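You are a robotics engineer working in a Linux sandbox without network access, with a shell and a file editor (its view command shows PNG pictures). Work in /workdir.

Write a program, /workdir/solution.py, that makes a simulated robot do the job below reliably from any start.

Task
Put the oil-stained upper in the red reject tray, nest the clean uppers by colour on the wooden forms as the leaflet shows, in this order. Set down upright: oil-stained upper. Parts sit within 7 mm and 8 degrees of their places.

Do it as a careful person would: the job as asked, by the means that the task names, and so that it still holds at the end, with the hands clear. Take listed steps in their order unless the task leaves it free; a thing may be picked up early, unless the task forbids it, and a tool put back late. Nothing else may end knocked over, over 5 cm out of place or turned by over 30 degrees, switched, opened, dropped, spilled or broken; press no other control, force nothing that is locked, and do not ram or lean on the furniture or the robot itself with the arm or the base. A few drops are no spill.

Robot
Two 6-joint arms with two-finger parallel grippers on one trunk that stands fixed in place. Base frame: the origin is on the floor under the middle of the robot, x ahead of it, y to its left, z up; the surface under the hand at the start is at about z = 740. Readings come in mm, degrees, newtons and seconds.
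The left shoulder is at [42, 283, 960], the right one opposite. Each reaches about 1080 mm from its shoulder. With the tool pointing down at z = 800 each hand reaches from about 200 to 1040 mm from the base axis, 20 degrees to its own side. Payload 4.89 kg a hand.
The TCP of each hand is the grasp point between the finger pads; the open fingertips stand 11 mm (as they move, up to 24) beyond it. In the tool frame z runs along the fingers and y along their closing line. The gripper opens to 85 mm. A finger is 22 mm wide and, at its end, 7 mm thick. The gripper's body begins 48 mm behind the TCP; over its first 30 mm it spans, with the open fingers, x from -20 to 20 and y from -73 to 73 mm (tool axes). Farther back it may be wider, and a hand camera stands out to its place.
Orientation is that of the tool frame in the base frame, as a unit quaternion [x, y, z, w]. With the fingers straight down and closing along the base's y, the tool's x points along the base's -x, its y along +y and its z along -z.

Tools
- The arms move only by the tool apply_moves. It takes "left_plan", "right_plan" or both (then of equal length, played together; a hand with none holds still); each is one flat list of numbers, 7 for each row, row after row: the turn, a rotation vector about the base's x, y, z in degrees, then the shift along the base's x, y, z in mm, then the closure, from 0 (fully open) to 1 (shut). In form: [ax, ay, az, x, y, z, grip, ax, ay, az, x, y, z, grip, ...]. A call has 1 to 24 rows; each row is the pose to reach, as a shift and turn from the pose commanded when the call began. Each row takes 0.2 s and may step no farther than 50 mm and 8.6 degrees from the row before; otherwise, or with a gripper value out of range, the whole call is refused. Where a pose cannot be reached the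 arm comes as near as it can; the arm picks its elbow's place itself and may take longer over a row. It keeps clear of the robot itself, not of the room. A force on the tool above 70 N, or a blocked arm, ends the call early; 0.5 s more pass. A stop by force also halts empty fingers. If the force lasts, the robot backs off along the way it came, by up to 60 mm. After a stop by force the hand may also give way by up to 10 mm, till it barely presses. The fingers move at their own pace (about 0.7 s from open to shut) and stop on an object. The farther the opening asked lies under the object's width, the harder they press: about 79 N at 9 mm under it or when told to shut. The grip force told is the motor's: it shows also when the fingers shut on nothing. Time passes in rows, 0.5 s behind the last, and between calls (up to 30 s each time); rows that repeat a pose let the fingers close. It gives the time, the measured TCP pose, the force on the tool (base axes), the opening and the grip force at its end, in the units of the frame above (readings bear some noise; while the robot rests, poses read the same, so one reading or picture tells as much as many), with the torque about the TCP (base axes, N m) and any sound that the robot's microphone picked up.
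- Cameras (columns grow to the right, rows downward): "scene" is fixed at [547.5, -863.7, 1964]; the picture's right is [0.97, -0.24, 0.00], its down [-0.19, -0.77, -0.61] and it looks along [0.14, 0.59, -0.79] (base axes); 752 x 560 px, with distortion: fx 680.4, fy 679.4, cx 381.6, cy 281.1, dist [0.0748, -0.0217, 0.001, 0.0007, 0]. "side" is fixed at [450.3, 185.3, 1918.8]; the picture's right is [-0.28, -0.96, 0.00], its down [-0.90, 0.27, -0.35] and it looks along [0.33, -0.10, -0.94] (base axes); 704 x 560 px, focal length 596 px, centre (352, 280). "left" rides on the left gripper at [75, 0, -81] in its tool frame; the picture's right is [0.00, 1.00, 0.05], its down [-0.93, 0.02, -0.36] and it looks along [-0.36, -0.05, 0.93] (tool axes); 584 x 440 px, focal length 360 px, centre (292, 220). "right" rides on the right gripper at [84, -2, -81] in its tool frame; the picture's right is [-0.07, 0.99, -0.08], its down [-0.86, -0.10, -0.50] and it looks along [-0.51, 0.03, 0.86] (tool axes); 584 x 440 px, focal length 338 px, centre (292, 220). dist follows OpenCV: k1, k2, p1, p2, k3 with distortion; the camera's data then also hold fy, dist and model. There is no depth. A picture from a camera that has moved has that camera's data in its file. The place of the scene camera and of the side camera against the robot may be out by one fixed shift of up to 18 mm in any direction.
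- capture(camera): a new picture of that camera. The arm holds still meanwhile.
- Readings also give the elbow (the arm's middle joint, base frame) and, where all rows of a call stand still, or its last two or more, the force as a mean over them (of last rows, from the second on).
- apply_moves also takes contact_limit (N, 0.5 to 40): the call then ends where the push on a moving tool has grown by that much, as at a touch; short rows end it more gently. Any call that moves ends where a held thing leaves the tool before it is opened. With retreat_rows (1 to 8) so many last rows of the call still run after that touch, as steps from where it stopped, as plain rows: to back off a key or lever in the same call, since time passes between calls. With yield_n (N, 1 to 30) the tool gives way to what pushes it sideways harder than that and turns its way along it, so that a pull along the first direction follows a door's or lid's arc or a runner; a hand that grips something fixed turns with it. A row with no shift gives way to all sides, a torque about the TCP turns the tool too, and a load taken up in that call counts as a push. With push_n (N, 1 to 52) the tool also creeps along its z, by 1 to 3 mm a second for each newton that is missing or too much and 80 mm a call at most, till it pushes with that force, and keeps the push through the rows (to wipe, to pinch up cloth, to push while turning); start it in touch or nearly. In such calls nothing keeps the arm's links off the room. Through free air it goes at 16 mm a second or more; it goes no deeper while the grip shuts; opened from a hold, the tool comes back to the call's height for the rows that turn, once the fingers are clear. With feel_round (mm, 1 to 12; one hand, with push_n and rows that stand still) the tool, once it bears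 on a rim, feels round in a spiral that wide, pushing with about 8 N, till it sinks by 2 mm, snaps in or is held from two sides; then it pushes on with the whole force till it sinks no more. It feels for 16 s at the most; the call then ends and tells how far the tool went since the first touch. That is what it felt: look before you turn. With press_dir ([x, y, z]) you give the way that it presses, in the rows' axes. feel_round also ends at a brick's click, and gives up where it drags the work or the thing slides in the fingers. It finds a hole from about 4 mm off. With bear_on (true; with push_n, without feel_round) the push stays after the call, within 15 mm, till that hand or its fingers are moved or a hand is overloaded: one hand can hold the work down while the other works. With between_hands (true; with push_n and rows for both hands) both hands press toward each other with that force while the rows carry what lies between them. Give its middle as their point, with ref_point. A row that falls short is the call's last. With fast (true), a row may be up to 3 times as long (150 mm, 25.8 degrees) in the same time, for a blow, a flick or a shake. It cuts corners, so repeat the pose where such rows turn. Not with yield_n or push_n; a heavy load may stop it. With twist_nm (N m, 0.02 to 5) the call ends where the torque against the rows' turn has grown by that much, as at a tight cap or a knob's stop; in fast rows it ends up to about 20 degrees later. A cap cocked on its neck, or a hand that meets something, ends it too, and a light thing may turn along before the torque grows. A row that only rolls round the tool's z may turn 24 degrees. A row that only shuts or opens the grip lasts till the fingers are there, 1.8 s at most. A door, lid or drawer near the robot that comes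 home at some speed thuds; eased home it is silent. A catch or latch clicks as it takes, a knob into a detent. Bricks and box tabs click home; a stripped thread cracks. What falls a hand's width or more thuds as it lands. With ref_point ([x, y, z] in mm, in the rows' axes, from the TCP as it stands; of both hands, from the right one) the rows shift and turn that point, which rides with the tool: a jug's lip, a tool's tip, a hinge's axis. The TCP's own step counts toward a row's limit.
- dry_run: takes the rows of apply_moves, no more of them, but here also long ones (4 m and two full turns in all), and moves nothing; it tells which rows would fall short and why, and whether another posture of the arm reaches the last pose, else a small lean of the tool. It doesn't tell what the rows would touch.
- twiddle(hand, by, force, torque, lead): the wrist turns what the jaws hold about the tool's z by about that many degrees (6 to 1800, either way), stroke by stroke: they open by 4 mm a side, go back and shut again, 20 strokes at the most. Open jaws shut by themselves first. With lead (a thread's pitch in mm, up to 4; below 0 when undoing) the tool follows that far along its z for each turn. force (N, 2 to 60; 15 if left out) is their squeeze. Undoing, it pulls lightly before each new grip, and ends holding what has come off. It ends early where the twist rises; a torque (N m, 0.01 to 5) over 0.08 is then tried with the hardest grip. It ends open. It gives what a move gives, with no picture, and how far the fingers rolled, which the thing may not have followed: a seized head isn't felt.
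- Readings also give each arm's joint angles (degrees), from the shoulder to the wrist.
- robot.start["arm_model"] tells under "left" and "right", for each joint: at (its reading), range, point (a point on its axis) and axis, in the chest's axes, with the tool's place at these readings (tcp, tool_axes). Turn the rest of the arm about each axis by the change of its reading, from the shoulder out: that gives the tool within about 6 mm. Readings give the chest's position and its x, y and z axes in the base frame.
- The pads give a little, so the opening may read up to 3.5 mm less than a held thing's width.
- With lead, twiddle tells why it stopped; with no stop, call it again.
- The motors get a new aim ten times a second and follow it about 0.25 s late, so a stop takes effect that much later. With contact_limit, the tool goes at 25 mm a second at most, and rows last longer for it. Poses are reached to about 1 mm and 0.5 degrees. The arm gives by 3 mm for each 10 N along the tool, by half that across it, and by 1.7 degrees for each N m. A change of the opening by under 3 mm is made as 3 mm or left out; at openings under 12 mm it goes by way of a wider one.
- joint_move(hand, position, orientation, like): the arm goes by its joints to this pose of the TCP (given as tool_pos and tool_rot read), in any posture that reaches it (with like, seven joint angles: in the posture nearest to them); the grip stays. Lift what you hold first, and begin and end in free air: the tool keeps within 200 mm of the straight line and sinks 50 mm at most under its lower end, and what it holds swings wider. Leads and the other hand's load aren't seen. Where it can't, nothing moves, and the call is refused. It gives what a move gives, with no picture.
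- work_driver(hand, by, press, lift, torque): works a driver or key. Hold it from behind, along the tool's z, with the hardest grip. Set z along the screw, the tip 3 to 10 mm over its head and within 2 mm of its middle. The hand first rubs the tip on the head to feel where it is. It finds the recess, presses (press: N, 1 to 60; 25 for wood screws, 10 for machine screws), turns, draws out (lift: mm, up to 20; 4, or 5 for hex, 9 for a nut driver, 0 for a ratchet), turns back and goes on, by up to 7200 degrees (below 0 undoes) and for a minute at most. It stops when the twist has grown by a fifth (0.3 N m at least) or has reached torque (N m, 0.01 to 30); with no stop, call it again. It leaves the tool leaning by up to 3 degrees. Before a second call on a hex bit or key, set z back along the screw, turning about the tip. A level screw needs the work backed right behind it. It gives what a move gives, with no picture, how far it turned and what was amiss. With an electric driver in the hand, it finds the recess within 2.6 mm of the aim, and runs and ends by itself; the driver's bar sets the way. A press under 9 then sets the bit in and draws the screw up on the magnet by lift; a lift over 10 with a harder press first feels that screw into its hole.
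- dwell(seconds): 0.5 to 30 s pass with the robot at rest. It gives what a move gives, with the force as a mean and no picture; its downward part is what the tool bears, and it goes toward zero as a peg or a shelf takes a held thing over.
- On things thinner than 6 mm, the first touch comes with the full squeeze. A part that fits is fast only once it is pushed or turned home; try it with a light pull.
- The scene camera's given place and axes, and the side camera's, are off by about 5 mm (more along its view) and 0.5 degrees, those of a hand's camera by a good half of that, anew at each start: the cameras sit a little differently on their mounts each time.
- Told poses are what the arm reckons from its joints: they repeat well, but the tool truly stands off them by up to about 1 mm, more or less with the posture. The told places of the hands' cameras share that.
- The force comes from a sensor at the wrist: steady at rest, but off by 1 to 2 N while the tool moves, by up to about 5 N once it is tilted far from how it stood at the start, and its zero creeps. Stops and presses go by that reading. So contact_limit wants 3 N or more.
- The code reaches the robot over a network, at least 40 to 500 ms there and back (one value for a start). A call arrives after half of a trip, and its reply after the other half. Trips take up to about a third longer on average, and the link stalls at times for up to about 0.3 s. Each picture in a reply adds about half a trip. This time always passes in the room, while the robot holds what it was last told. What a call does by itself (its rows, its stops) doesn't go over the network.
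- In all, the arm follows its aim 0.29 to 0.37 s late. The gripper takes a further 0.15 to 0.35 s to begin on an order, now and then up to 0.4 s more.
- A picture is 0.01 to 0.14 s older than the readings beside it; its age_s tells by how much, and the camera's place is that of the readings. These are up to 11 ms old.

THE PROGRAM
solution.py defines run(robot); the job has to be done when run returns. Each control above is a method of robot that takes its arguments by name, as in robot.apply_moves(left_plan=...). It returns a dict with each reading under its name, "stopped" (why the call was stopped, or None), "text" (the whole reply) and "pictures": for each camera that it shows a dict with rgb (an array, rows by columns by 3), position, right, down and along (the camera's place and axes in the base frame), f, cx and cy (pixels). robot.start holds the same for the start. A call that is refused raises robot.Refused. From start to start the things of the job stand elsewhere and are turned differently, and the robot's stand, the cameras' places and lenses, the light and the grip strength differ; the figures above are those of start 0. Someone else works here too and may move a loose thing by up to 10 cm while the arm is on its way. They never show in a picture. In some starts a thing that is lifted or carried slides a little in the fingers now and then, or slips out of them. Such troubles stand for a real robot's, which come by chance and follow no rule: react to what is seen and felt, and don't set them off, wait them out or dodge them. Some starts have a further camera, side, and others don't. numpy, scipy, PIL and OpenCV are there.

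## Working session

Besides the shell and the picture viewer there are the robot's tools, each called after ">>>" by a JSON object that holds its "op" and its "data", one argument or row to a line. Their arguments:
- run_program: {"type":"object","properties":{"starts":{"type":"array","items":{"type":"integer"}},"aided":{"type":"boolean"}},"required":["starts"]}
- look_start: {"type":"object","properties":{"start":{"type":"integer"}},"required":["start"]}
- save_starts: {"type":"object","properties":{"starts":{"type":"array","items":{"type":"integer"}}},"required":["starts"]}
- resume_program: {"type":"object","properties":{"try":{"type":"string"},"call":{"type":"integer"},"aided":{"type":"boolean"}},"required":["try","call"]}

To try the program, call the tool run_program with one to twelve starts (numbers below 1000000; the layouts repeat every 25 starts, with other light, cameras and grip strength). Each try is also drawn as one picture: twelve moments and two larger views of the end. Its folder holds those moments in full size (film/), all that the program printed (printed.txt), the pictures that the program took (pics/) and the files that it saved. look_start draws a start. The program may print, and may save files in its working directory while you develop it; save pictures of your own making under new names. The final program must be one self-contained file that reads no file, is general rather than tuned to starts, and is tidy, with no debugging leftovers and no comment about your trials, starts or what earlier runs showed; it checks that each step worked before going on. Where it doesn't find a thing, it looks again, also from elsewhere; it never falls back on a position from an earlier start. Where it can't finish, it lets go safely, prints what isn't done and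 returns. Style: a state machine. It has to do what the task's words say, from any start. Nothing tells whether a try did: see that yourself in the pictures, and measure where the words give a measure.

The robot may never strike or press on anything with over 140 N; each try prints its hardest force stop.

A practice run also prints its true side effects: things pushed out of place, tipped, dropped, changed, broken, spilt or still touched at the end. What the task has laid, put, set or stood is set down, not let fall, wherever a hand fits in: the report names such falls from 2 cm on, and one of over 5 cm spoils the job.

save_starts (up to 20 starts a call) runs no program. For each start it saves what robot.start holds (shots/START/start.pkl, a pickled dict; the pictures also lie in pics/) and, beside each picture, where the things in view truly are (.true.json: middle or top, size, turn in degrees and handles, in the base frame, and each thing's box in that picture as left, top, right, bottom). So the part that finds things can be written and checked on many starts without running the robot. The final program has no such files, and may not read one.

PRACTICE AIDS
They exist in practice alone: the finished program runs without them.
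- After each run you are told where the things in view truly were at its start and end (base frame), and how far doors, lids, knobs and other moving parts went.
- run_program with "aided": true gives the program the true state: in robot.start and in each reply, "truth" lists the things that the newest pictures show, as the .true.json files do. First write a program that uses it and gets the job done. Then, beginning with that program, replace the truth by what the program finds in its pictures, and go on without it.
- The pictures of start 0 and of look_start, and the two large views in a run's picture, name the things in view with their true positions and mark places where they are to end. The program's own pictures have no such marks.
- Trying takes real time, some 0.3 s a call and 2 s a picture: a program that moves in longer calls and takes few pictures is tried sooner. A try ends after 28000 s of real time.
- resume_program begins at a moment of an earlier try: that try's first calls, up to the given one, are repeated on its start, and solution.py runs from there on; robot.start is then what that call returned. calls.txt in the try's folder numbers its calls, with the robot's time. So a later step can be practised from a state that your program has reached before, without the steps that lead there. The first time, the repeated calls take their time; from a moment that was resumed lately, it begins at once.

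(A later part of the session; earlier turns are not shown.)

```bash
cd /workdir && cat src/f_scene.py src/g_plan.py
```

```text
# ------------------------------------------------------------------------------------------------
# What is known of the work place
# ------------------------------------------------------------------------------------------------

WANTED = {"tray": 1, "black": 4, "brown": 5}    # uppers for each place, as the task and the leaflet give it
TABLE_HEIGHT = 740.0    # roughly; the survey measures it
GOOD_MATCH = 0.62
STAINED = 0.05
LOOKS_LIKE = {"black": ("black", "board"), "brown": ("black", "brown", "board", "form")}
SURFACES = {kind: np.vstack(parts)[::3] for kind, parts in BODIES.items()}
SURFACES["board"] = np.insert(lattice(*zip(-BOARD_HALF, BOARD_HALF), 10.0), 2, BOARD_TOP, axis=1)


class Scene:
    def __init__(self, table):
        self.table = table
        self.board = self.tray = self.leaflet = None
        self.forms = {}
        self.loose = []                                     # uppers that are not in their places yet
        self.placed = {"tray": [], "black": [], "brown": []}
        self.edge_distance = np.zeros(GRID.shape[:2])       # how far each cell is inside the table's edge
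        self.clutter = np.zeros((0, 3))

    def uppers(self):
        return self.loose + [upper for pile in self.placed.values() for upper in pile]

    def things(self, without=()):
        everything = self.uppers() + list(self.forms.values()) + [self.board, self.tray]
        return [thing for thing in everything if thing is not None and thing not in without]

    def waiting(self, place):
        return [upper for upper in self.loose if upper.home == place]

    def missing(self):
        """The places for which too few uppers are known."""
        return [place for place, count in WANTED.items() if len(self.waiting(place) + self.placed[place]) < count]

    def next_place(self):
        """The tray first; then black and brown by turns, as in the leaflet."""
        if not self.placed["tray"]:
            return "tray"
        return min(filter(self.waiting, self.forms), key=lambda colour: len(self.placed[colour]), default=None)

    def goal(self, place):
        """The poses in which the next upper may end in the tray or on a form."""
        if place == "tray":
            return [self.tray.pose @ Pose.flat(0, 0, TRAY_FLOOR, yaw) @ REJECT_SKEW for yaw in (0, 180)]
        form = self.forms[place]
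        return [form.pose @ nested(len(self.placed[place]), form.scale)]

    def covered(self, margin, without=()):
        """The cells within a margin of any known thing."""
        free = np.ones(GRID.shape[:2], bool)
        for thing in self.things(without):
            fill = np.zeros(GRID.shape[:2], np.uint8)
            fill_hull(fill, ((thing.place(SURFACES[thing.kind])[:, :2] - GRID[0, 0]) / CELL)[:, ::-1])
            free &= fill == 0
        return CELL * ndimage.distance_transform_edt(free) <= margin

    def map_table(self, pictures):
        """Finds the table's edges, and any heap of other things beside it."""
        in_front = footprint(self.leaflet, (-2000, LEAFLET_LENGTH * LEAFLET_SLOPE[0]), (-2000, 2000))
        grey = (colour_share(pictures, ["table"], level(self.table)) > 0.3) & in_front
        labels = ndimage.label(ndimage.binary_opening(grey | self.covered(0), iterations=3))[0]
        top = np.zeros(GRID.shape[:2], np.uint8)
        fill_hull(top, np.argwhere(labels == labels[cell_of(self.board.pose.pos)])[:, ::-1])
        self.edge_distance = CELL * ndimage.distance_transform_edt(np.pad(top, 1))[1:-1, 1:-1]
        heap = (colour_share(pictures, ["warm"], level(self.table + 30)) > 0.6) & (top == 0) & in_front
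        depth = CELL * ndimage.distance_transform_edt(ndimage.binary_opening(heap, iterations=4))
        self.clutter = np.column_stack([GRID[depth > 0], self.table + np.minimum(30 + 1.5 * depth[depth > 0], 150)])

    def confusion(self, thing, picture):
        """Where in a picture the edges of a thing cannot be told: behind others, or before like colours."""
        before, behind, own = [], [], thing.silhouette(picture) > 0
        for other in self.things([thing]):
            beneath = other.kind in ("board", "tray") or np.hypot(*(other.pose.pos - thing.pose.pos)[:2]) < 35
            nearer = picture.camera.distance(other.pose) < picture.camera.distance(thing.pose)
            if thing.kind in ("board", "tray") or nearer and not beneath:
                before.append(other)
            elif other.kind in LOOKS_LIKE[thing.kind]:
                behind += map(other.place, (OUTLINES if thing.kind == "black" else BODIES)[other.kind])
        toe_band = ndimage.binary_opening(own & ~(thing.silhouette(picture, OUTLINES[thing.kind]) > 0))
        alike = grow(picture.silhouette(behind), 2) & ~grow(own, 1) & ~grow(toe_band, 5)
        return np.maximum(hidden_by(picture, before), alike)

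    def refit(self, thing, pictures, freedom=STANDING, reaches=WIDE):
        """A copy of a thing fitted to the pictures, and how well it matches."""
        pictures = [picture for picture in pictures if thing.silhouette(picture).any()]
        trial = replace(thing)
        return trial, fit(trial, pictures, [self.confusion(thing, picture) for picture in pictures], freedom, reaches)

    def stain(self, upper, pictures):
        return stain_share(upper, pictures, self.things([upper]))

    def refresh(self, pictures, region):
        """Keeps the loose uppers that are still seen in a region, and adds those that stand there now."""
        for upper in list(self.loose):
            if region[cell_of(upper.pose.pos)]:
                trial, match = self.refit(upper, pictures, STANDING[:6] + (0.02 * upper.stained + 1e-5,), NEAR)
                log('refresh', upper.kind, upper.pose.pos.round(), match)
                if match.share > GOOD_MATCH and upper.pose.tilt < 1:
                    upper.pose, upper.scale = trial.pose, trial.scale
                elif match.points > 40:
                    self.loose.remove(upper)
        region = region & (self.edge_distance > 0) & ~self.covered(20)
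        self.loose += find_uppers(pictures, self.table, self.board.scale, region, self.things(), GOOD_MATCH)
        self.mark_stained(pictures)

    def mark_stained(self, pictures):
        if "tray" in self.missing() and self.waiting("brown"):
            stains = {upper: self.stain(upper, pictures)[0] for upper in self.waiting("brown")}
            log('stains', np.round(sorted(stains.values()), 2))
            worst = max(stains, key=stains.get)
            worst.stained = stains[worst] > STAINED


def read_scene(pictures, mounts):
    """The scene as the survey shows it, or None if the board, the tray or the leaflet is not found."""
    scene = Scene(TABLE_HEIGHT)
    scene.board, scene.tray = find_board(pictures, scene.table), find_tray(pictures, scene.table)
    if not scene.board or not scene.tray:
        return None
    grey = votes(pictures, ["table"], level(scene.table))[1] > 0.5
    region = (ndimage.uniform_filter(grey.astype(float), 33) > 0.25) & ~scene.covered(15)
    scene.loose = find_uppers(pictures, scene.table, NOMINAL_SCALE, region, scene.things(), 0.45)
    if len(scene.loose) < 3:
        return None
    scene.table = calibrate(scene.loose + [scene.tray], pictures, mounts)
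    rough = scene.board.pose
    fits = []
    for offset in (0, -9, 9):
        scene.board = Thing("board", Pose.flat(*rough.apply((offset, 0, 0))[:2], scene.table, rough.yaw),
                            scene.loose[0].scale)
        fits.append(scene.refit(scene.board, pictures))
    scene.board, match = max(fits, key=lambda pair: pair[1].share)
    scene.leaflet = find_leaflet(pictures, scene.table, scene.board)
    log('board', match, [round(m.share, 2) for _, m in fits])
    if match.share < GOOD_MATCH or not scene.leaflet:
        return None
    scene.forms = find_forms(pictures, scene.board)
    scene.map_table(pictures)
    scene.mark_stained(pictures)
    scene.refresh(pictures, np.ones(GRID.shape[:2], bool))
    scene.table = calibrate([scene.board, scene.tray] + scene.loose, pictures, mounts)
    scene.forms = find_forms(pictures, scene.board)
    return scene


class Obstacles:
    """The table, the wall behind the leaflet and the things, less those that are being handled."""

    def __init__(self, scene, without=()):
        self.table, self.leaflet = scene.table, scene.leaflet
        sheet = lattice((0, LEAFLET_LENGTH), (-LEAFLET_HALF_WIDTH, LEAFLET_HALF_WIDTH), 10.0)
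        sheet = sheet[:, :1] * LEAFLET_SLOPE + sheet[:, 1:] * (0, 1, 0)
        sides = [sheet[np.abs(sheet[:, 1]) == LEAFLET_HALF_WIDTH] * (1, 1, share) for share in (0.2, 0.4, 0.6, 0.8)]
        points = [thing.place(SURFACES[thing.kind]) for thing in scene.things(without)]
        self.tree = cKDTree(np.vstack(points + [scene.clutter, self.leaflet.apply(np.vstack([sheet] + sides))]))

    def gap(self, centres, radii):
        """The least room around a set of balls, up to 30 mm."""
        wall = LEAFLET_LENGTH * LEAFLET_SLOPE[0] + 10 - self.leaflet.local(centres)[:, 0]
        things = self.tree.query(centres, distance_upper_bound=np.max(radii) + 30)[0]
        return min(30.0, (np.min([wall, things, centres[:, 2] - self.table], axis=0) - radii).min())


# ------------------------------------------------------------------------------------------------
# Choosing grasps and ways
# ------------------------------------------------------------------------------------------------

# The open hand with its camera as balls in the tool frame: x, y, z and radius.
HAND_BALLS = np.array([(0, side * y, z, radius) for side in (-1, 1) for y, z, radius in (
    (45, 4, 12), (49, -16, 14), (55, -38, 20), (51, -62, 23))] + [
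    (0, 0, -72, 30), (0, 0, -105, 45), (0, 0, -150, 42), (0, 0, -195, 45), (82, 0, -88, 31), (55, 0, -120, 22)], float)
CAMERA = np.array([80.0, 0.0, -82.0])           # roughly, in the tool frame
CAMERA_AIM = np.array([-0.276, 0.0, 0.961])     # the middle of what it sees past the fingers
ARM_RADII = np.array([55, 48, 48, 48, 62, 62, 62], float)
LOAD_POINTS = upper_skin(np.array([0, 30, 60, 84])[:, None], np.arange(-180, 180, 20)).reshape(-1, 3)
APPROACH = 55.0         # how far above its grasp the open hand takes its last look
HOVER = 18.0            # room under a held upper before it is lowered
ROW_SHIFT, ROW_TURN = 42.0, 7.5
COMFORT_RADIUS = 600.0


@dataclass(frozen=True, eq=False)
class Grasp:
    """A hold on the neck from outside, with the tool's pose in the frame of an upper of nominal size."""
    tool: Pose
    cost: float

    def on(self, pose, scale):
        return pose @ Pose(self.tool.pos * scale, self.tool.rot)


def neck_grasps():
    grasps = []
    for facing, penalty in ((180, 0.0), (0, 0.7), (90, 8.0), (-90, 8.0)):
        for skew in (0, -15, 15, -30, 30):
            for lean, short in [(lean, 0) for lean in (-55, -45, -30, -15, 0, 15, 30, 45, 55)] + [
                    (lean, short) for lean in (-60, -50, 50, 60) for short in (8, 15)]:
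                rot = tool_rot(facing + skew, lean)
                cost = (lean / 30) ** 2 + (skew / 22) ** 2 + short / 2 + penalty + max(lean, 0) / 40
                grasps.append(Grasp(Pose(NECK - short * rot[:, 2], rot), cost))
    return sorted(grasps, key=lambda grasp: grasp.cost)


GRASPS = neck_grasps()


def arm_gap(hand, tool, obstacles):
    """The joints for a tool pose and the room around arm and hand there; None if out of reach."""
    joints = solve_joints(hand, tool)
    if joints is None:
        return None, 0.0
    elbow, *wrist = arm_chain(hand, joints)[1]
    centres = [tool.apply(HAND_BALLS[:, :3]), np.linspace(elbow, wrist[0], 5), wrist[1:]]
    return joints, obstacles.gap(np.vstack(centres), np.append(HAND_BALLS[:, 3], ARM_RADII))


def stance_cost(hand, tool, rise, obstacles):
    """How awkward it is to work at a tool pose and rise from it; infinite if it cannot be done."""
    joints, gap = arm_gap(hand, tool, obstacles)
    above = None if joints is None or gap < 4 else solve_joints(hand, tool.raised(rise))
    if above is None:
        return np.inf
    slack = np.minimum(np.minimum(joints, above) - JOINT_LOW, JOINT_HIGH - np.maximum(joints, above))
    return ((30 - gap) / 13) ** 2 + (np.maximum(0, 1 - slack / (10, 10, 22, 15, 15, 10)) ** 2).sum() * 4


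def heading(tool):
    return np.degrees(np.arctan2(-tool.rot[0, 1], tool.rot[1, 1]))


def blend(start, end, swing, share):
    """A pose on the way from start to end, while the tool swings by that angle about the vertical."""
    pose = start.toward(Pose(end.pos, turn_z(-swing) @ end.rot), share)
    return Pose(pose.pos, turn_z(share * swing) @ pose.rot)


def rows_between(start, end, swing=0.0):
    twist = np.hypot(swing, angle_between(start.rot, turn_z(-swing) @ end.rot))
    count = int(np.ceil(max(start.distance(end) / ROW_SHIFT, twist / ROW_TURN, 1)))
    return [blend(start, end, swing, (i + 1) / count) for i in range(count)]


def straight_ways(hand, start, end):
    shortest = wrap(heading(end) - heading(start))
    return [rows_between(start, end, swing) for swing in (shortest, shortest - 360 * np.sign(shortest))]


def bent_ways(hand, start, end):
    """Ways by a stop at a comfortable reach, turning all along or at the stop."""
    middle = (start.pos + end.pos) / 2
    outward = (middle - shoulder(hand)) * (1, 1, 0)
    stop = middle + outward * (COMFORT_RADIUS / np.linalg.norm(outward) - 1)
    shortest = wrap(heading(end) - heading(start))
    for swing in (shortest, shortest - 360 * np.sign(shortest)):
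        before, between, after = (Pose(stop, blend(start, end, swing, share).rot) for share in (0, 0.5, 1))
        yield rows_between(start, between, swing / 2) + rows_between(between, end, swing / 2)
        yield rows_between(start, before) + rows_between(before, after, swing) + rows_between(after, end)


def jointwise_ways(hand, start, end):
    ends = [solve_joints(hand, pose, slack=6.0) for pose in (start, end)]
    if ends[0] is not None and ends[1] is not None:
        coarse = [arm_chain(hand, joints)[0] for joints in np.linspace(*ends, 9)]
        pace = max(max(a.distance(b) / ROW_SHIFT, angle_between(a.rot, b.rot) / ROW_TURN)
                   for a, b in zip(coarse, coarse[1:]))
        yield [arm_chain(hand, joints)[0] for joints in np.linspace(*ends, int(8 * pace) + 2)[1:]]


def way_is_free(hand, start, rows, obstacles, load):
    """Whether the arm can follow the rows; only what rises or sinks at the ends may pass close to things."""
    joints = [solve_joints(hand, pose) for pose in rows]
    if any(angles is None for angles in joints):
        return False
    first = solve_joints(hand, start, slack=6.0)
    if np.abs(np.diff(joints if first is None else [first] + joints, axis=0)).max(initial=0) > 45:
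        return False
    for before, pose in zip([start] + rows, rows):
        if np.hypot(*(pose.pos - before.pos)[:2]) < 1 and angle_between(before.rot, pose.rot) < 1:
            continue
        for tool in (before.toward(pose, 0.5), pose):
            near_end = min(tool.distance(start), tool.distance(rows[-1])) < 30
            if obstacles and arm_gap(hand, tool, obstacles)[1] < (3 if near_end else 14):
                return False
            if load and obstacles.gap((tool @ load.pose).apply(LOAD_POINTS * load.scale), 0.0) < 14:
                return False
    return True


def find_way(hand, start, end, obstacles, load=None):
    """Rows from start to end that keep the arm and a load, posed in the tool frame, off the obstacles."""
    for ways in (straight_ways, bent_ways, jointwise_ways) if load else (straight_ways, jointwise_ways, bent_ways):
        for height in min(start.pos[2], end.pos[2]) + np.array([0, 30, 60, 90, 120, 150, 190, 240]):
            over_start, over_end = (pose.raised(max(height - pose.pos[2], 0)) for pose in (start, end))
            rise = rows_between(start, over_start) if height > start.pos[2] + 1 else []
            sink = rows_between(over_end, end) if height > end.pos[2] else []
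            for rows in ways(hand, over_start, over_end):
                if way_is_free(hand, start, rise + rows + sink, obstacles, load):
                    return rise + rows + sink
    return None


def viewpoint(hand, point, yaw, obstacles):
    """A tool pose that shows a point from the side, looking along yaw or as nearly so as can be."""
    options = [(swerve, lean, distance) for swerve in range(-90, 91, 15) for lean in (25, 15, 5, 35)
               for distance in (370, 440, 510)]
    for swerve, lean, distance in sorted(options, key=lambda o: abs(o[0]) + 2 * abs(o[1] - 25) + o[2] / 5):
        rot = tool_rot(yaw + swerve, lean)
        view = Pose(point - rot @ (CAMERA + distance * CAMERA_AIM), rot)
        if stance_cost(hand, view, 0.0, obstacles) < 2:
            return view
    return None


@dataclass
class Transfer:
    """One upper taken with one hand and set down at a pose: in a place, or on the table if that is None."""
    upper: Thing
    hand: str
    grasp: Grasp
    target: Pose
    place: str = None

    def pick(self):
        return self.grasp.on(self.upper.pose, self.upper.scale)


def entry_depth(place, scale):
    """How far an upper has to be lowered from clear above into a place."""
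    return {None: 0.0, "tray": TRAY_HEIGHT}.get(place, UPPER_HEIGHT * scale) + HOVER


class Planner:
    """Finds the easiest way to bring one of some uppers to a place, by a stop on the table if need be."""

    def __init__(self, scene, uppers, place):
        self.scene, self.uppers, self.place = scene, uppers, place
        self.obstacles = {upper: Obstacles(scene, [upper]) for upper in uppers}
        self.scale = uppers[0].scale
        self.picks = {upper: self.stances(upper.pose, 130.0, self.obstacles[upper]) for upper in uppers}

    def stances(self, pose, rise, obstacles, choices=None):
        choices = choices or [(hand, grasp) for hand in HANDS for grasp in GRASPS]
        costs = {(hand, grasp): stance_cost(hand, grasp.on(pose, self.scale), rise, obstacles)
                 for hand, grasp in choices}
        return {choice: cost + choice[1].cost / 2 for choice, cost in costs.items() if np.isfinite(cost)}

    def can_carry(self, transfer):
        start, end = (transfer.grasp.on(pose, self.scale) for pose in (transfer.upper.pose, transfer.target))
        load = replace(transfer.upper, pose=start.inverse() @ transfer.upper.pose)
        return find_way(transfer.hand, start.raised(HOVER), end.raised(entry_depth(transfer.place, self.scale)),
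                        self.obstacles[transfer.upper], load) is not None

    def deliveries(self, upper):
        """For every goal pose, the hands and grasps that could put an upper there, and their costs."""
        obstacles = Obstacles(self.scene, [upper] + self.scene.placed[self.place])
        rise = entry_depth(self.place, self.scale) + 10
        return [(goal, self.stances(goal, rise, obstacles)) for goal in self.scene.goal(self.place)]

    def direct(self, deliveries):
        for upper in self.uppers:
            for goal, stances in deliveries[upper]:
                for choice in stances.keys() & self.picks[upper].keys():
                    cost = stances[choice] + self.picks[upper][choice] + upper.pose.distance(goal) / 400
                    yield cost, Transfer(upper, *choice, goal, self.place)

    def free_spots(self, upper):
        free = (self.scene.edge_distance > 105) & ~self.scene.covered(100, [upper])
        free &= footprint(self.scene.leaflet, (-2000, -160), (-2000, 2000))
        return GRID[::8, ::8][free[::8, ::8]]

    def by_the_table(self, upper, deliveries):
        picks, obstacles = self.picks[upper], self.obstacles[upper]
        spots = self.free_spots(upper)
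        for goal, stances in deliveries:
            detours = sum(np.linalg.norm(spots - pose.pos[:2], axis=1) for pose in (upper.pose, goal))
            first, second = (spread_choices(costs) for costs in (picks, stances))
            for spot, detour in list(zip(spots[np.argsort(detours)], np.sort(detours)))[:RELAY_SPOTS]:
                for yaw in goal.yaw + np.arange(0, 360, 45):
                    stop = Pose.flat(*spot, self.scene.table, yaw)
                    onward = second and self.stances(stop, 130.0, obstacles, second)
                    there = onward and first and self.stances(stop, 60.0, obstacles, first)
                    for choice, cost in (there or {}).items():
                        later = min(onward[other] + stances[other] for other in onward)
                        yield RELAY_COST + picks[choice] + cost + later + detour / 400, Transfer(upper, *choice, stop)

    def best(self, options):
        for cost, transfer in sorted(options, key=lambda option: option[0])[:60]:
            if self.can_carry(transfer):
                return cost, transfer
        return np.inf, None

    def plan(self):
        deliveries = {upper: self.deliveries(upper) for upper in self.uppers}
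        cost, transfer = self.best(self.direct(deliveries))
        if cost > AWKWARD:
            upper = min(self.uppers, key=lambda upper: min(self.picks[upper].values(), default=np.inf))
            relay_cost, relay = self.best(self.by_the_table(upper, deliveries[upper]))
            if relay_cost < cost:
                cost, transfer = relay_cost, relay
        if DEBUG: self.cost = cost
        return transfer


RELAY_SPOTS, RELAY_COST, AWKWARD = 30, 6.0, 9.0


def spread_choices(costs, each=4):
    """The cheapest few choices for each hand."""
    ranked = sorted(costs, key=costs.get)
    return [choice for hand in HANDS for choice in [choice for choice in ranked if choice[0] == hand][:each]]
```

```bash
cd /workdir && cat src/a_kin.py src/b_pic.py src/c_shape.py
```

```text
"""Reject the oil-stained shoe upper, then nest the clean ones by colour on their forms.

Lengths are in mm and angles in degrees, in the robot's base frame, unless a name says otherwise.
"""
from dataclasses import dataclass, replace

import cv2
import numpy as np
from scipy import ndimage
from scipy.interpolate import CubicSpline, RectBivariateSpline
from scipy.spatial import cKDTree
from scipy.spatial.transform import Rotation

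# ------------------------------------------------------------------------------------------------
# Poses and the arms' kinematics
# ------------------------------------------------------------------------------------------------

HANDS = ("left", "right")
SIDE = {"left": 1.0, "right": -1.0}
UP = np.array([0.0, 0.0, 1.0])
POINTING_DOWN = np.diag([-1.0, 1.0, -1.0])

SHOULDER = np.array([60.0, -420.0, 960.0])      # of the right arm; the left is its mirror image
UPPER_ARM, FOREARM, WRIST_OFFSET, WRIST_LINK, TOOL_LENGTH = 425.0, 392.0, 134.0, 100.0, 242.0
JOINT_LOW = np.array([-100.0, -35.0, 9.0, 15.0, 30.0, -170.0])
JOINT_HIGH = np.array([100.0, 105.0, 148.0, 215.0, 150.0, 170.0])


def turn(axis, degrees):
    return Rotation.from_rotvec(np.asarray(axis, float) * degrees, degrees=True).as_matrix()


def turn_z(degrees):
    c, s = np.cos(np.radians(degrees)), np.sin(np.radians(degrees))
    return np.array([[c, -s, 0.0], [s, c, 0.0], [0.0, 0.0, 1.0]])


def wrap(degrees):
    return (degrees + 180.0) % 360.0 - 180.0


def angle_between(rot_a, rot_b):
    return np.degrees(np.arccos(np.clip((np.sum(rot_a * rot_b) - 1) / 2, -1, 1)))


def tool_rot(yaw, lean=0.0):
    """Fingers down, camera looking along yaw; with lean the fingers point that way too."""
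    return turn_z(yaw) @ turn((0, -1, 0), lean) @ POINTING_DOWN


@dataclass(frozen=True, eq=False)
class Pose:
    pos: np.ndarray
    rot: np.ndarray

    @staticmethod
    def flat(x, y, z, yaw):
        return Pose(np.array([x, y, z], float), turn_z(yaw))

    def __matmul__(self, other):
        return Pose(self.pos + self.rot @ other.pos, self.rot @ other.rot)

    def inverse(self):
        return Pose(-self.rot.T @ self.pos, self.rot.T)

    def apply(self, points):
        return np.asarray(points) @ self.rot.T + self.pos

    def local(self, points):
        return (np.asarray(points) - self.pos) @ self.rot

    def shifted(self, shift):
        return Pose(self.pos + shift, self.rot)

    def raised(self, height):
        return self.shifted(height * UP)

    def toward(self, other, share):
        vector = Rotation.from_matrix(other.rot @ self.rot.T).as_rotvec()
        return Pose(self.pos + share * (other.pos - self.pos),
                    Rotation.from_rotvec(share * vector).as_matrix() @ self.rot)

    def distance(self, other):
        return np.linalg.norm(self.pos - other.pos)

    def is_near(self, other, distance, angle):
        return self.distance(other) <= distance and angle_between(self.rot, other.rot) <= angle

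    @property
    def yaw(self):
        return np.degrees(np.arctan2(self.rot[1, 0], self.rot[0, 0]))

    @property
    def tilt(self):
        return np.degrees(np.arccos(np.clip(self.rot[2, 2], -1, 1)))


def mirror(hand):
    return np.array([1.0, -SIDE[hand], 1.0])


def shoulder(hand):
    return SHOULDER * mirror(hand)


def solve_joints(hand, tool, slack=0.0):
    """The six joint angles for a tool pose with the elbow up, or None if out of reach."""
    flip = mirror(hand)
    along, across = tool.rot[:, 2] * flip, tool.rot[:, 0] * flip
    wrist = tool.pos * flip - TOOL_LENGTH * along - SHOULDER
    radius = np.hypot(wrist[0], wrist[1])
    if radius < 1.5 * WRIST_OFFSET:
        return None
    swing = np.arctan2(wrist[1], wrist[0]) - np.arcsin(WRIST_OFFSET / radius)
    out = np.array([np.cos(swing), np.sin(swing), 0.0])
    bend = np.arccos(np.clip(along[1] * out[0] - along[0] * out[1], -1, 1))
    pitch = np.arctan2(-along @ out, -along[2])
    link = out * np.cos(pitch) - UP * np.sin(pitch)
    reach, rise = (wrist - WRIST_LINK * link) @ out, (wrist - WRIST_LINK * link)[2]
    cosine = (reach ** 2 + rise ** 2 - UPPER_ARM ** 2 - FOREARM ** 2) / (2 * UPPER_ARM * FOREARM)
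    if abs(cosine) >= 1:
        return None
    elbow = np.arccos(cosine)
    lift = np.arctan2(reach, rise) - np.arctan2(FOREARM * np.sin(elbow), UPPER_ARM + FOREARM * cosine)
    roll = np.arctan2(np.linalg.det([across, link, along]), -link @ across)
    joints = np.degrees([swing, lift, elbow, lift + elbow - pitch, bend, roll])
    return joints if np.all((joints > JOINT_LOW - slack) & (joints < JOINT_HIGH + slack)) else None


def arm_chain(hand, joints):
    """The tool pose and the arm's corner points, from the elbow to the last wrist joint."""
    swing, lift, elbow, wrist, bend, roll = np.radians(joints)
    out = np.array([np.cos(swing), np.sin(swing), 0.0])
    inward = np.array([-out[1], out[0], 0.0])
    pitch = lift + elbow - wrist
    link = out * np.cos(pitch) - UP * np.sin(pitch)
    along = inward * np.cos(bend) - (UP * np.cos(pitch) + out * np.sin(pitch)) * np.sin(bend)
    across = -link * np.cos(roll) - np.cross(along, link) * np.sin(roll)
    corners = [SHOULDER + UPPER_ARM * (out * np.sin(lift) + UP * np.cos(lift))]
    corners.append(corners[-1] + FOREARM * (out * np.sin(lift + elbow) + UP * np.cos(lift + elbow)))
    corners.append(corners[-1] + WRIST_OFFSET * inward)
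    corners.append(corners[-1] + WRIST_LINK * link)
    flip = mirror(hand)
    along, across, corners = along * flip, across * flip, np.array(corners) * flip
    rot = np.column_stack([across, np.cross(along, across), along])
    return Pose(corners[-1] + TOOL_LENGTH * along, rot), corners


def box_corners(xs, ys, zs):
    return np.array([(x, y, z) for x in xs for y in ys for z in zs], float)


def gripper_boxes(opening):
    """The fingers, their links and the gripper's body as boxes in the tool frame."""
    half = opening / 2
    tip = 13.0 + 11.0 * np.sqrt(max(0.0, 1 - (opening / 85.5) ** 2))
    boxes = [box_corners((-39, 39), (-46, 46), (-120, -62))]
    for side in (-1, 1):
        boxes.append(box_corners((-13, 13), (side * (half - 2), side * (half + 11)), (tip - 44, tip)))
        boxes.append(box_corners((-16, 16), (side * (half + 2), side * (half + 22)), (tip - 60, tip - 18)))
        boxes.append(np.vstack([
            box_corners((-22, 22), (side * (half - 3), side * (half + 26)), (tip - 44,)),
            box_corners((-22, 22), (side * 4, side * (half / 2 + 54)), (-66,))]))
    return boxes


# ------------------------------------------------------------------------------------------------
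# Pictures
# ------------------------------------------------------------------------------------------------

def fill_hull(mask, pixels):
    hull = cv2.convexHull(np.round(np.clip(pixels, -9000, 9000) * 16).astype(np.int32))
    cv2.fillConvexPoly(mask, hull, 1, shift=4)


def grow(mask, pixels):
    kernel = cv2.getStructuringElement(cv2.MORPH_ELLIPSE, (2 * pixels + 1,) * 2)
    return cv2.dilate(mask.astype(np.uint8), kernel) > 0


class Picture:
    """A hand camera's picture, with colours taken relative to the grey table top.

    mount is the camera's shared, estimated error on its bracket: a shift and a turn in its own axes.
    """

    def __init__(self, data, hand, tool, opening, mount):
        self.hand, self.tool, self.mount = hand, tool, mount
        left, _, right = np.linalg.svd(np.column_stack([data["right"], data["down"], data["along"]]))
        self.told = Pose(np.array(data["position"], float), left @ right)
        self.focal = np.array([data["f"], data.get("fy", data["f"])])
        self.centre = np.array([data["cx"], data["cy"]]) - 0.5
        self.distortion = np.asarray(data.get("dist", ()), float)
        self.update_camera()
        rgb = cv2.GaussianBlur(np.asarray(data["rgb"], np.float32), (0, 0), 0.7)
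        self.shape = rgb.shape[:2]
        self.fingers = grow(self.silhouette([tool.apply(b) for b in gripper_boxes(opening)]), 3)
        self.colour = rgb / self._table_colour(rgb)

    def update_camera(self):
        self.camera = self.told @ Pose(self.mount[:3], turn(self.mount[3:], 1.0))

    def _table_colour(self, rgb):
        pixels = rgb[::3, ::3][~self.fingers[::3, ::3]]
        level = pixels.max(1)
        pale = (pixels.min(1) > 0.76 * level) & (level > 60)
        if pale.sum() < 200:
            return np.full(3, 170, np.float32)
        return np.median(pixels[pale & (level > 0.6 * np.percentile(level[pale], 90))], axis=0)

    def project(self, points):
        local = self.camera.local(points)
        plane = local[..., :2] / np.maximum(local[..., 2:], 5.0)
        if self.distortion.any():
            k1, k2, p1, p2, k3 = self.distortion
            x, y = np.clip(plane[..., 0], -1.3, 1.3), np.clip(plane[..., 1], -1.3, 1.3)
            r2 = x * x + y * y
            radial = r2 * (k1 + r2 * (k2 + r2 * k3))
            plane = plane + np.stack([x * radial + 2 * p1 * x * y + p2 * (r2 + 2 * x * x),
                                      y * radial + 2 * p2 * x * y + p1 * (r2 + 2 * y * y)], -1)
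        return plane * self.focal + self.centre

    def silhouette(self, convex_parts):
        mask = np.zeros(self.shape, np.uint8)
        for part in convex_parts:
            if self.camera.local(part)[:, 2].max() > 20:
                fill_hull(mask, self.project(part))
        return mask

    @staticmethod
    def read(image, pixels, outside=0.0):
        """An image's values at any array of pixel positions."""
        shape = pixels.shape[:-1]
        flat = pixels.reshape(-1, 2).astype(np.float32)
        flat = np.pad(flat, ((0, -len(flat) % 512 + 512 * (len(flat) == 0)), (0, 0))).reshape(-1, 512, 2)
        values = cv2.remap(image.astype(np.float32, copy=False), flat, None, cv2.INTER_LINEAR,
                           borderMode=cv2.BORDER_CONSTANT, borderValue=(outside,) * 4)
        return values.reshape((-1,) + image.shape[2:])[:int(np.prod(shape))].reshape(shape + image.shape[2:])

    def sees(self, pixels, hidden=None):
        hidden = self.fingers if hidden is None else hidden
        return self.read(hidden, pixels, outside=1.0) < 0.01

    def layer(self, name):
        """The mask of one class of colours."""
        red, green, blue = np.moveaxis(self.colour, -1, 0)
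        if name == "dark":
            return np.maximum(red, blue) < 0.36
        if name == "warm":
            return (blue < 0.72 * red - 0.04) & (green - blue > 0.25 * (red - blue)) & (green < 1.05 * red)
        if name == "red":
            return (green < 0.6 * red) & (red > 0.4) & (green - blue < 0.25 * (red - blue))
        if name == "table":
            return (np.abs(red - green) < 0.1 * green) & (np.abs(blue - green) < 0.13 * green) & (green > 0.45)
        raise ValueError(name)


# ------------------------------------------------------------------------------------------------
# The things and their shapes, at nominal size; each frame lies on the floor of its thing
# ------------------------------------------------------------------------------------------------

# An upper, toe toward +x, as rings from the bottom rim to the neck; the radii start at the toe.
RING_HEIGHTS = (0, 8, 16, 24, 32, 40, 48, 56, 66, 76, 84)
RING_CENTRES = (0, -3.6, -7.2, -11.2, -15.6, -20, -25, -30, -31.4, -32.9, -34)
RING_RADII = 0.1 * np.array([
    [732, 681, 581, 516, 492, 471, 464, 504, 584, 678, 730, 696, 602, 526, 480, 459, 475, 510, 566, 681],
    [664, 618, 534, 481, 459, 438, 437, 477, 549, 633, 682, 654, 573, 504, 457, 430, 435, 460, 510, 613],
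    [595, 547, 474, 435, 413, 395, 399, 444, 512, 587, 633, 607, 533, 467, 422, 392, 390, 408, 454, 546],
    [528, 474, 406, 374, 355, 344, 356, 401, 467, 539, 585, 556, 486, 424, 379, 349, 344, 358, 399, 482],
    [457, 398, 334, 309, 296, 294, 314, 358, 419, 487, 531, 503, 438, 381, 338, 309, 302, 312, 348, 419],
    [367, 319, 274, 258, 252, 257, 281, 322, 376, 431, 463, 447, 396, 345, 305, 279, 271, 278, 301, 348],
    [297, 265, 238, 227, 224, 233, 255, 287, 330, 372, 395, 388, 350, 309, 278, 256, 246, 248, 261, 289],
    [246, 234, 226, 217, 213, 219, 235, 256, 285, 314, 328, 327, 304, 277, 257, 243, 234, 231, 233, 244],
    [232, 222, 215, 204, 198, 203, 213, 229, 254, 281, 294, 293, 273, 252, 236, 225, 220, 219, 222, 230],
    [215, 207, 200, 189, 184, 187, 195, 208, 227, 250, 263, 262, 246, 229, 216, 209, 206, 206, 210, 215],
    [206, 198, 188, 177, 173, 175, 181, 191, 205, 224, 239, 238, 226, 212, 202, 197, 194, 196, 201, 206],
])
RADIUS_AT = RectBivariateSpline(RING_HEIGHTS, np.arange(-360, 720, 18), np.tile(RING_RADII, 3))
CENTRE_AT = CubicSpline(RING_HEIGHTS, RING_CENTRES)
NECK = np.array([-35.5, -1.0, 72.0])
UPPER_HEIGHT = 97.0
# As in the leaflet, each upper of a pile sits so much higher and hangs so much more toe down than the last.
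NEST_RISE, NEST_FAN = 12.8, 2.4
# The reject is cut a little askew: this shape fits it so far off its own middle and long axis.
REJECT_SKEW = Pose.flat(-2.8, 0.7, 0.0, -3.5)
NOMINAL_SCALE = 1.04

# The board is made to the uppers' size. It bears two pads, the black one toward -y, and a form on each.
BOARD_HALF = np.array([92.5, 114.5])
BOARD_TOP = 11.5
PAD_HALF = np.array([86.5, 51.0])
PAD_CENTRES = {"black": -57.6, "brown": 57.6}
SEAT_AHEAD = 4.0

TRAY_HALF = np.array([113.5, 71.5])
TRAY_HEIGHT = 30.0
TRAY_FLOOR = 4.0

# The leaflet's stand, its front edge on the y axis and its back toward +x.
LEAFLET_HALF_WIDTH = 195.0
LEAFLET_SLOPE = np.array([0.5, 0.0, 0.866])
LEAFLET_LENGTH = 285.0


def upper_skin(heights, angles):
    heights, angles = np.broadcast_arrays(np.asarray(heights, float), angles)
    radii, cos, sin = RADIUS_AT.ev(heights, angles), np.cos(np.radians(angles)), np.sin(np.radians(angles))
    wave = (-5.5 + 0.8 * cos + 5.8 * cos ** 2) * (heights / 84) ** 5
    return np.stack([CENTRE_AT(heights) + radii * cos, radii * sin, heights + wave], -1)


def upper_slices(toe_band):
    """An upper as convex slices and two tabs, without the lowest toe_band mm at the toe."""
    angles = np.arange(-180, 180, 5.0)
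    lowest = toe_band * np.clip(1 - ((angles - 3) / 85) ** 2, 0, 1)
    rings = upper_skin(lowest + (84 - lowest) * np.linspace(0, 1, 22)[:, None], angles)
    tabs = [np.array([(foot + (tip - foot) * share, y + middle, 82 + 14.7 * share)
                      for share in np.linspace(0, 1, 6) for y in (-4, 0, 4)])
            for foot, tip, middle in ((-57.6, -54.6, -1.5), (-12.0, -15.2, 0.0))]
    return [rings[i:i + 3 - (i == 20)].reshape(-1, 3) for i in range(0, 21, 2)] + tabs


def nested(layers, scale):
    """The pose of an upper in the frame of the one so many layers below it."""
    fan = turn((0, 1, 0), NEST_FAN * layers)
    return Pose(scale * (NECK - fan @ NECK + NEST_RISE * layers * UP), fan)


def rectangle(half, height, centre=(0.0, 0.0), corner=1.0):
    """The edge of a level rectangle with round corners, as closely spaced points."""
    bends = [np.column_stack([np.cos(a), np.sin(a)]) for a in np.radians(
        np.linspace(0, 90, 5) + 90 * np.arange(4)[:, None])]
    signs = ((1, 1), (-1, 1), (-1, -1), (1, -1))
    loop = np.vstack([(np.asarray(half) - corner) * sign + corner * bend for sign, bend in zip(signs, bends)])
    loop = np.vstack([loop, loop[:1]])
    run = np.append(0, np.cumsum(np.linalg.norm(np.diff(loop, axis=0), axis=1)))
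    steps = np.arange(0, run[-1], 2.5)
    return np.column_stack([np.interp(steps, run, loop[:, 0]) + centre[0],
                            np.interp(steps, run, loop[:, 1]) + centre[1], np.full(len(steps), height)])


def form_slices():
    """A form, in the frame of the first upper that sits on it."""
    rings = upper_skin(np.linspace(24, 62, 7)[:, None], np.arange(-180, 180, 10.0)) * (0.96, 0.96, 1.0)
    rings[0, :, 2] = 0.0
    return [rings[i:i + 2].reshape(-1, 3) for i in range(6)]


WHOLE_UPPER = upper_slices(0.0)
TRAY_SHELL = [np.vstack([rectangle(TRAY_HALF - 4, 0.0, corner=10), rectangle(TRAY_HALF, TRAY_HEIGHT, corner=12)])]
BODIES = {"black": WHOLE_UPPER, "brown": WHOLE_UPPER, "tray": TRAY_SHELL, "form": form_slices(),
          "board": [np.vstack([rectangle(BOARD_HALF, 0.0), rectangle(BOARD_HALF, BOARD_TOP)])]}
# The part of each thing that stands out against the table.
OUTLINES = {"black": WHOLE_UPPER, "brown": upper_slices(10.8), "tray": TRAY_SHELL,
            "board": [rectangle(PAD_HALF, BOARD_TOP, (0.0, PAD_CENTRES["black"]), 3.0)]}


@dataclass(eq=False)
class Thing:
    kind: str
    pose: Pose
    scale: float
    stained: bool = False

    @property
    def home(self):
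        return "tray" if self.stained else self.kind

    def place(self, points):
        return self.pose.apply(np.asarray(points) * self.scale)

    def silhouette(self, picture, parts=None):
        return picture.silhouette([self.place(part) for part in parts or BODIES[self.kind]])
```

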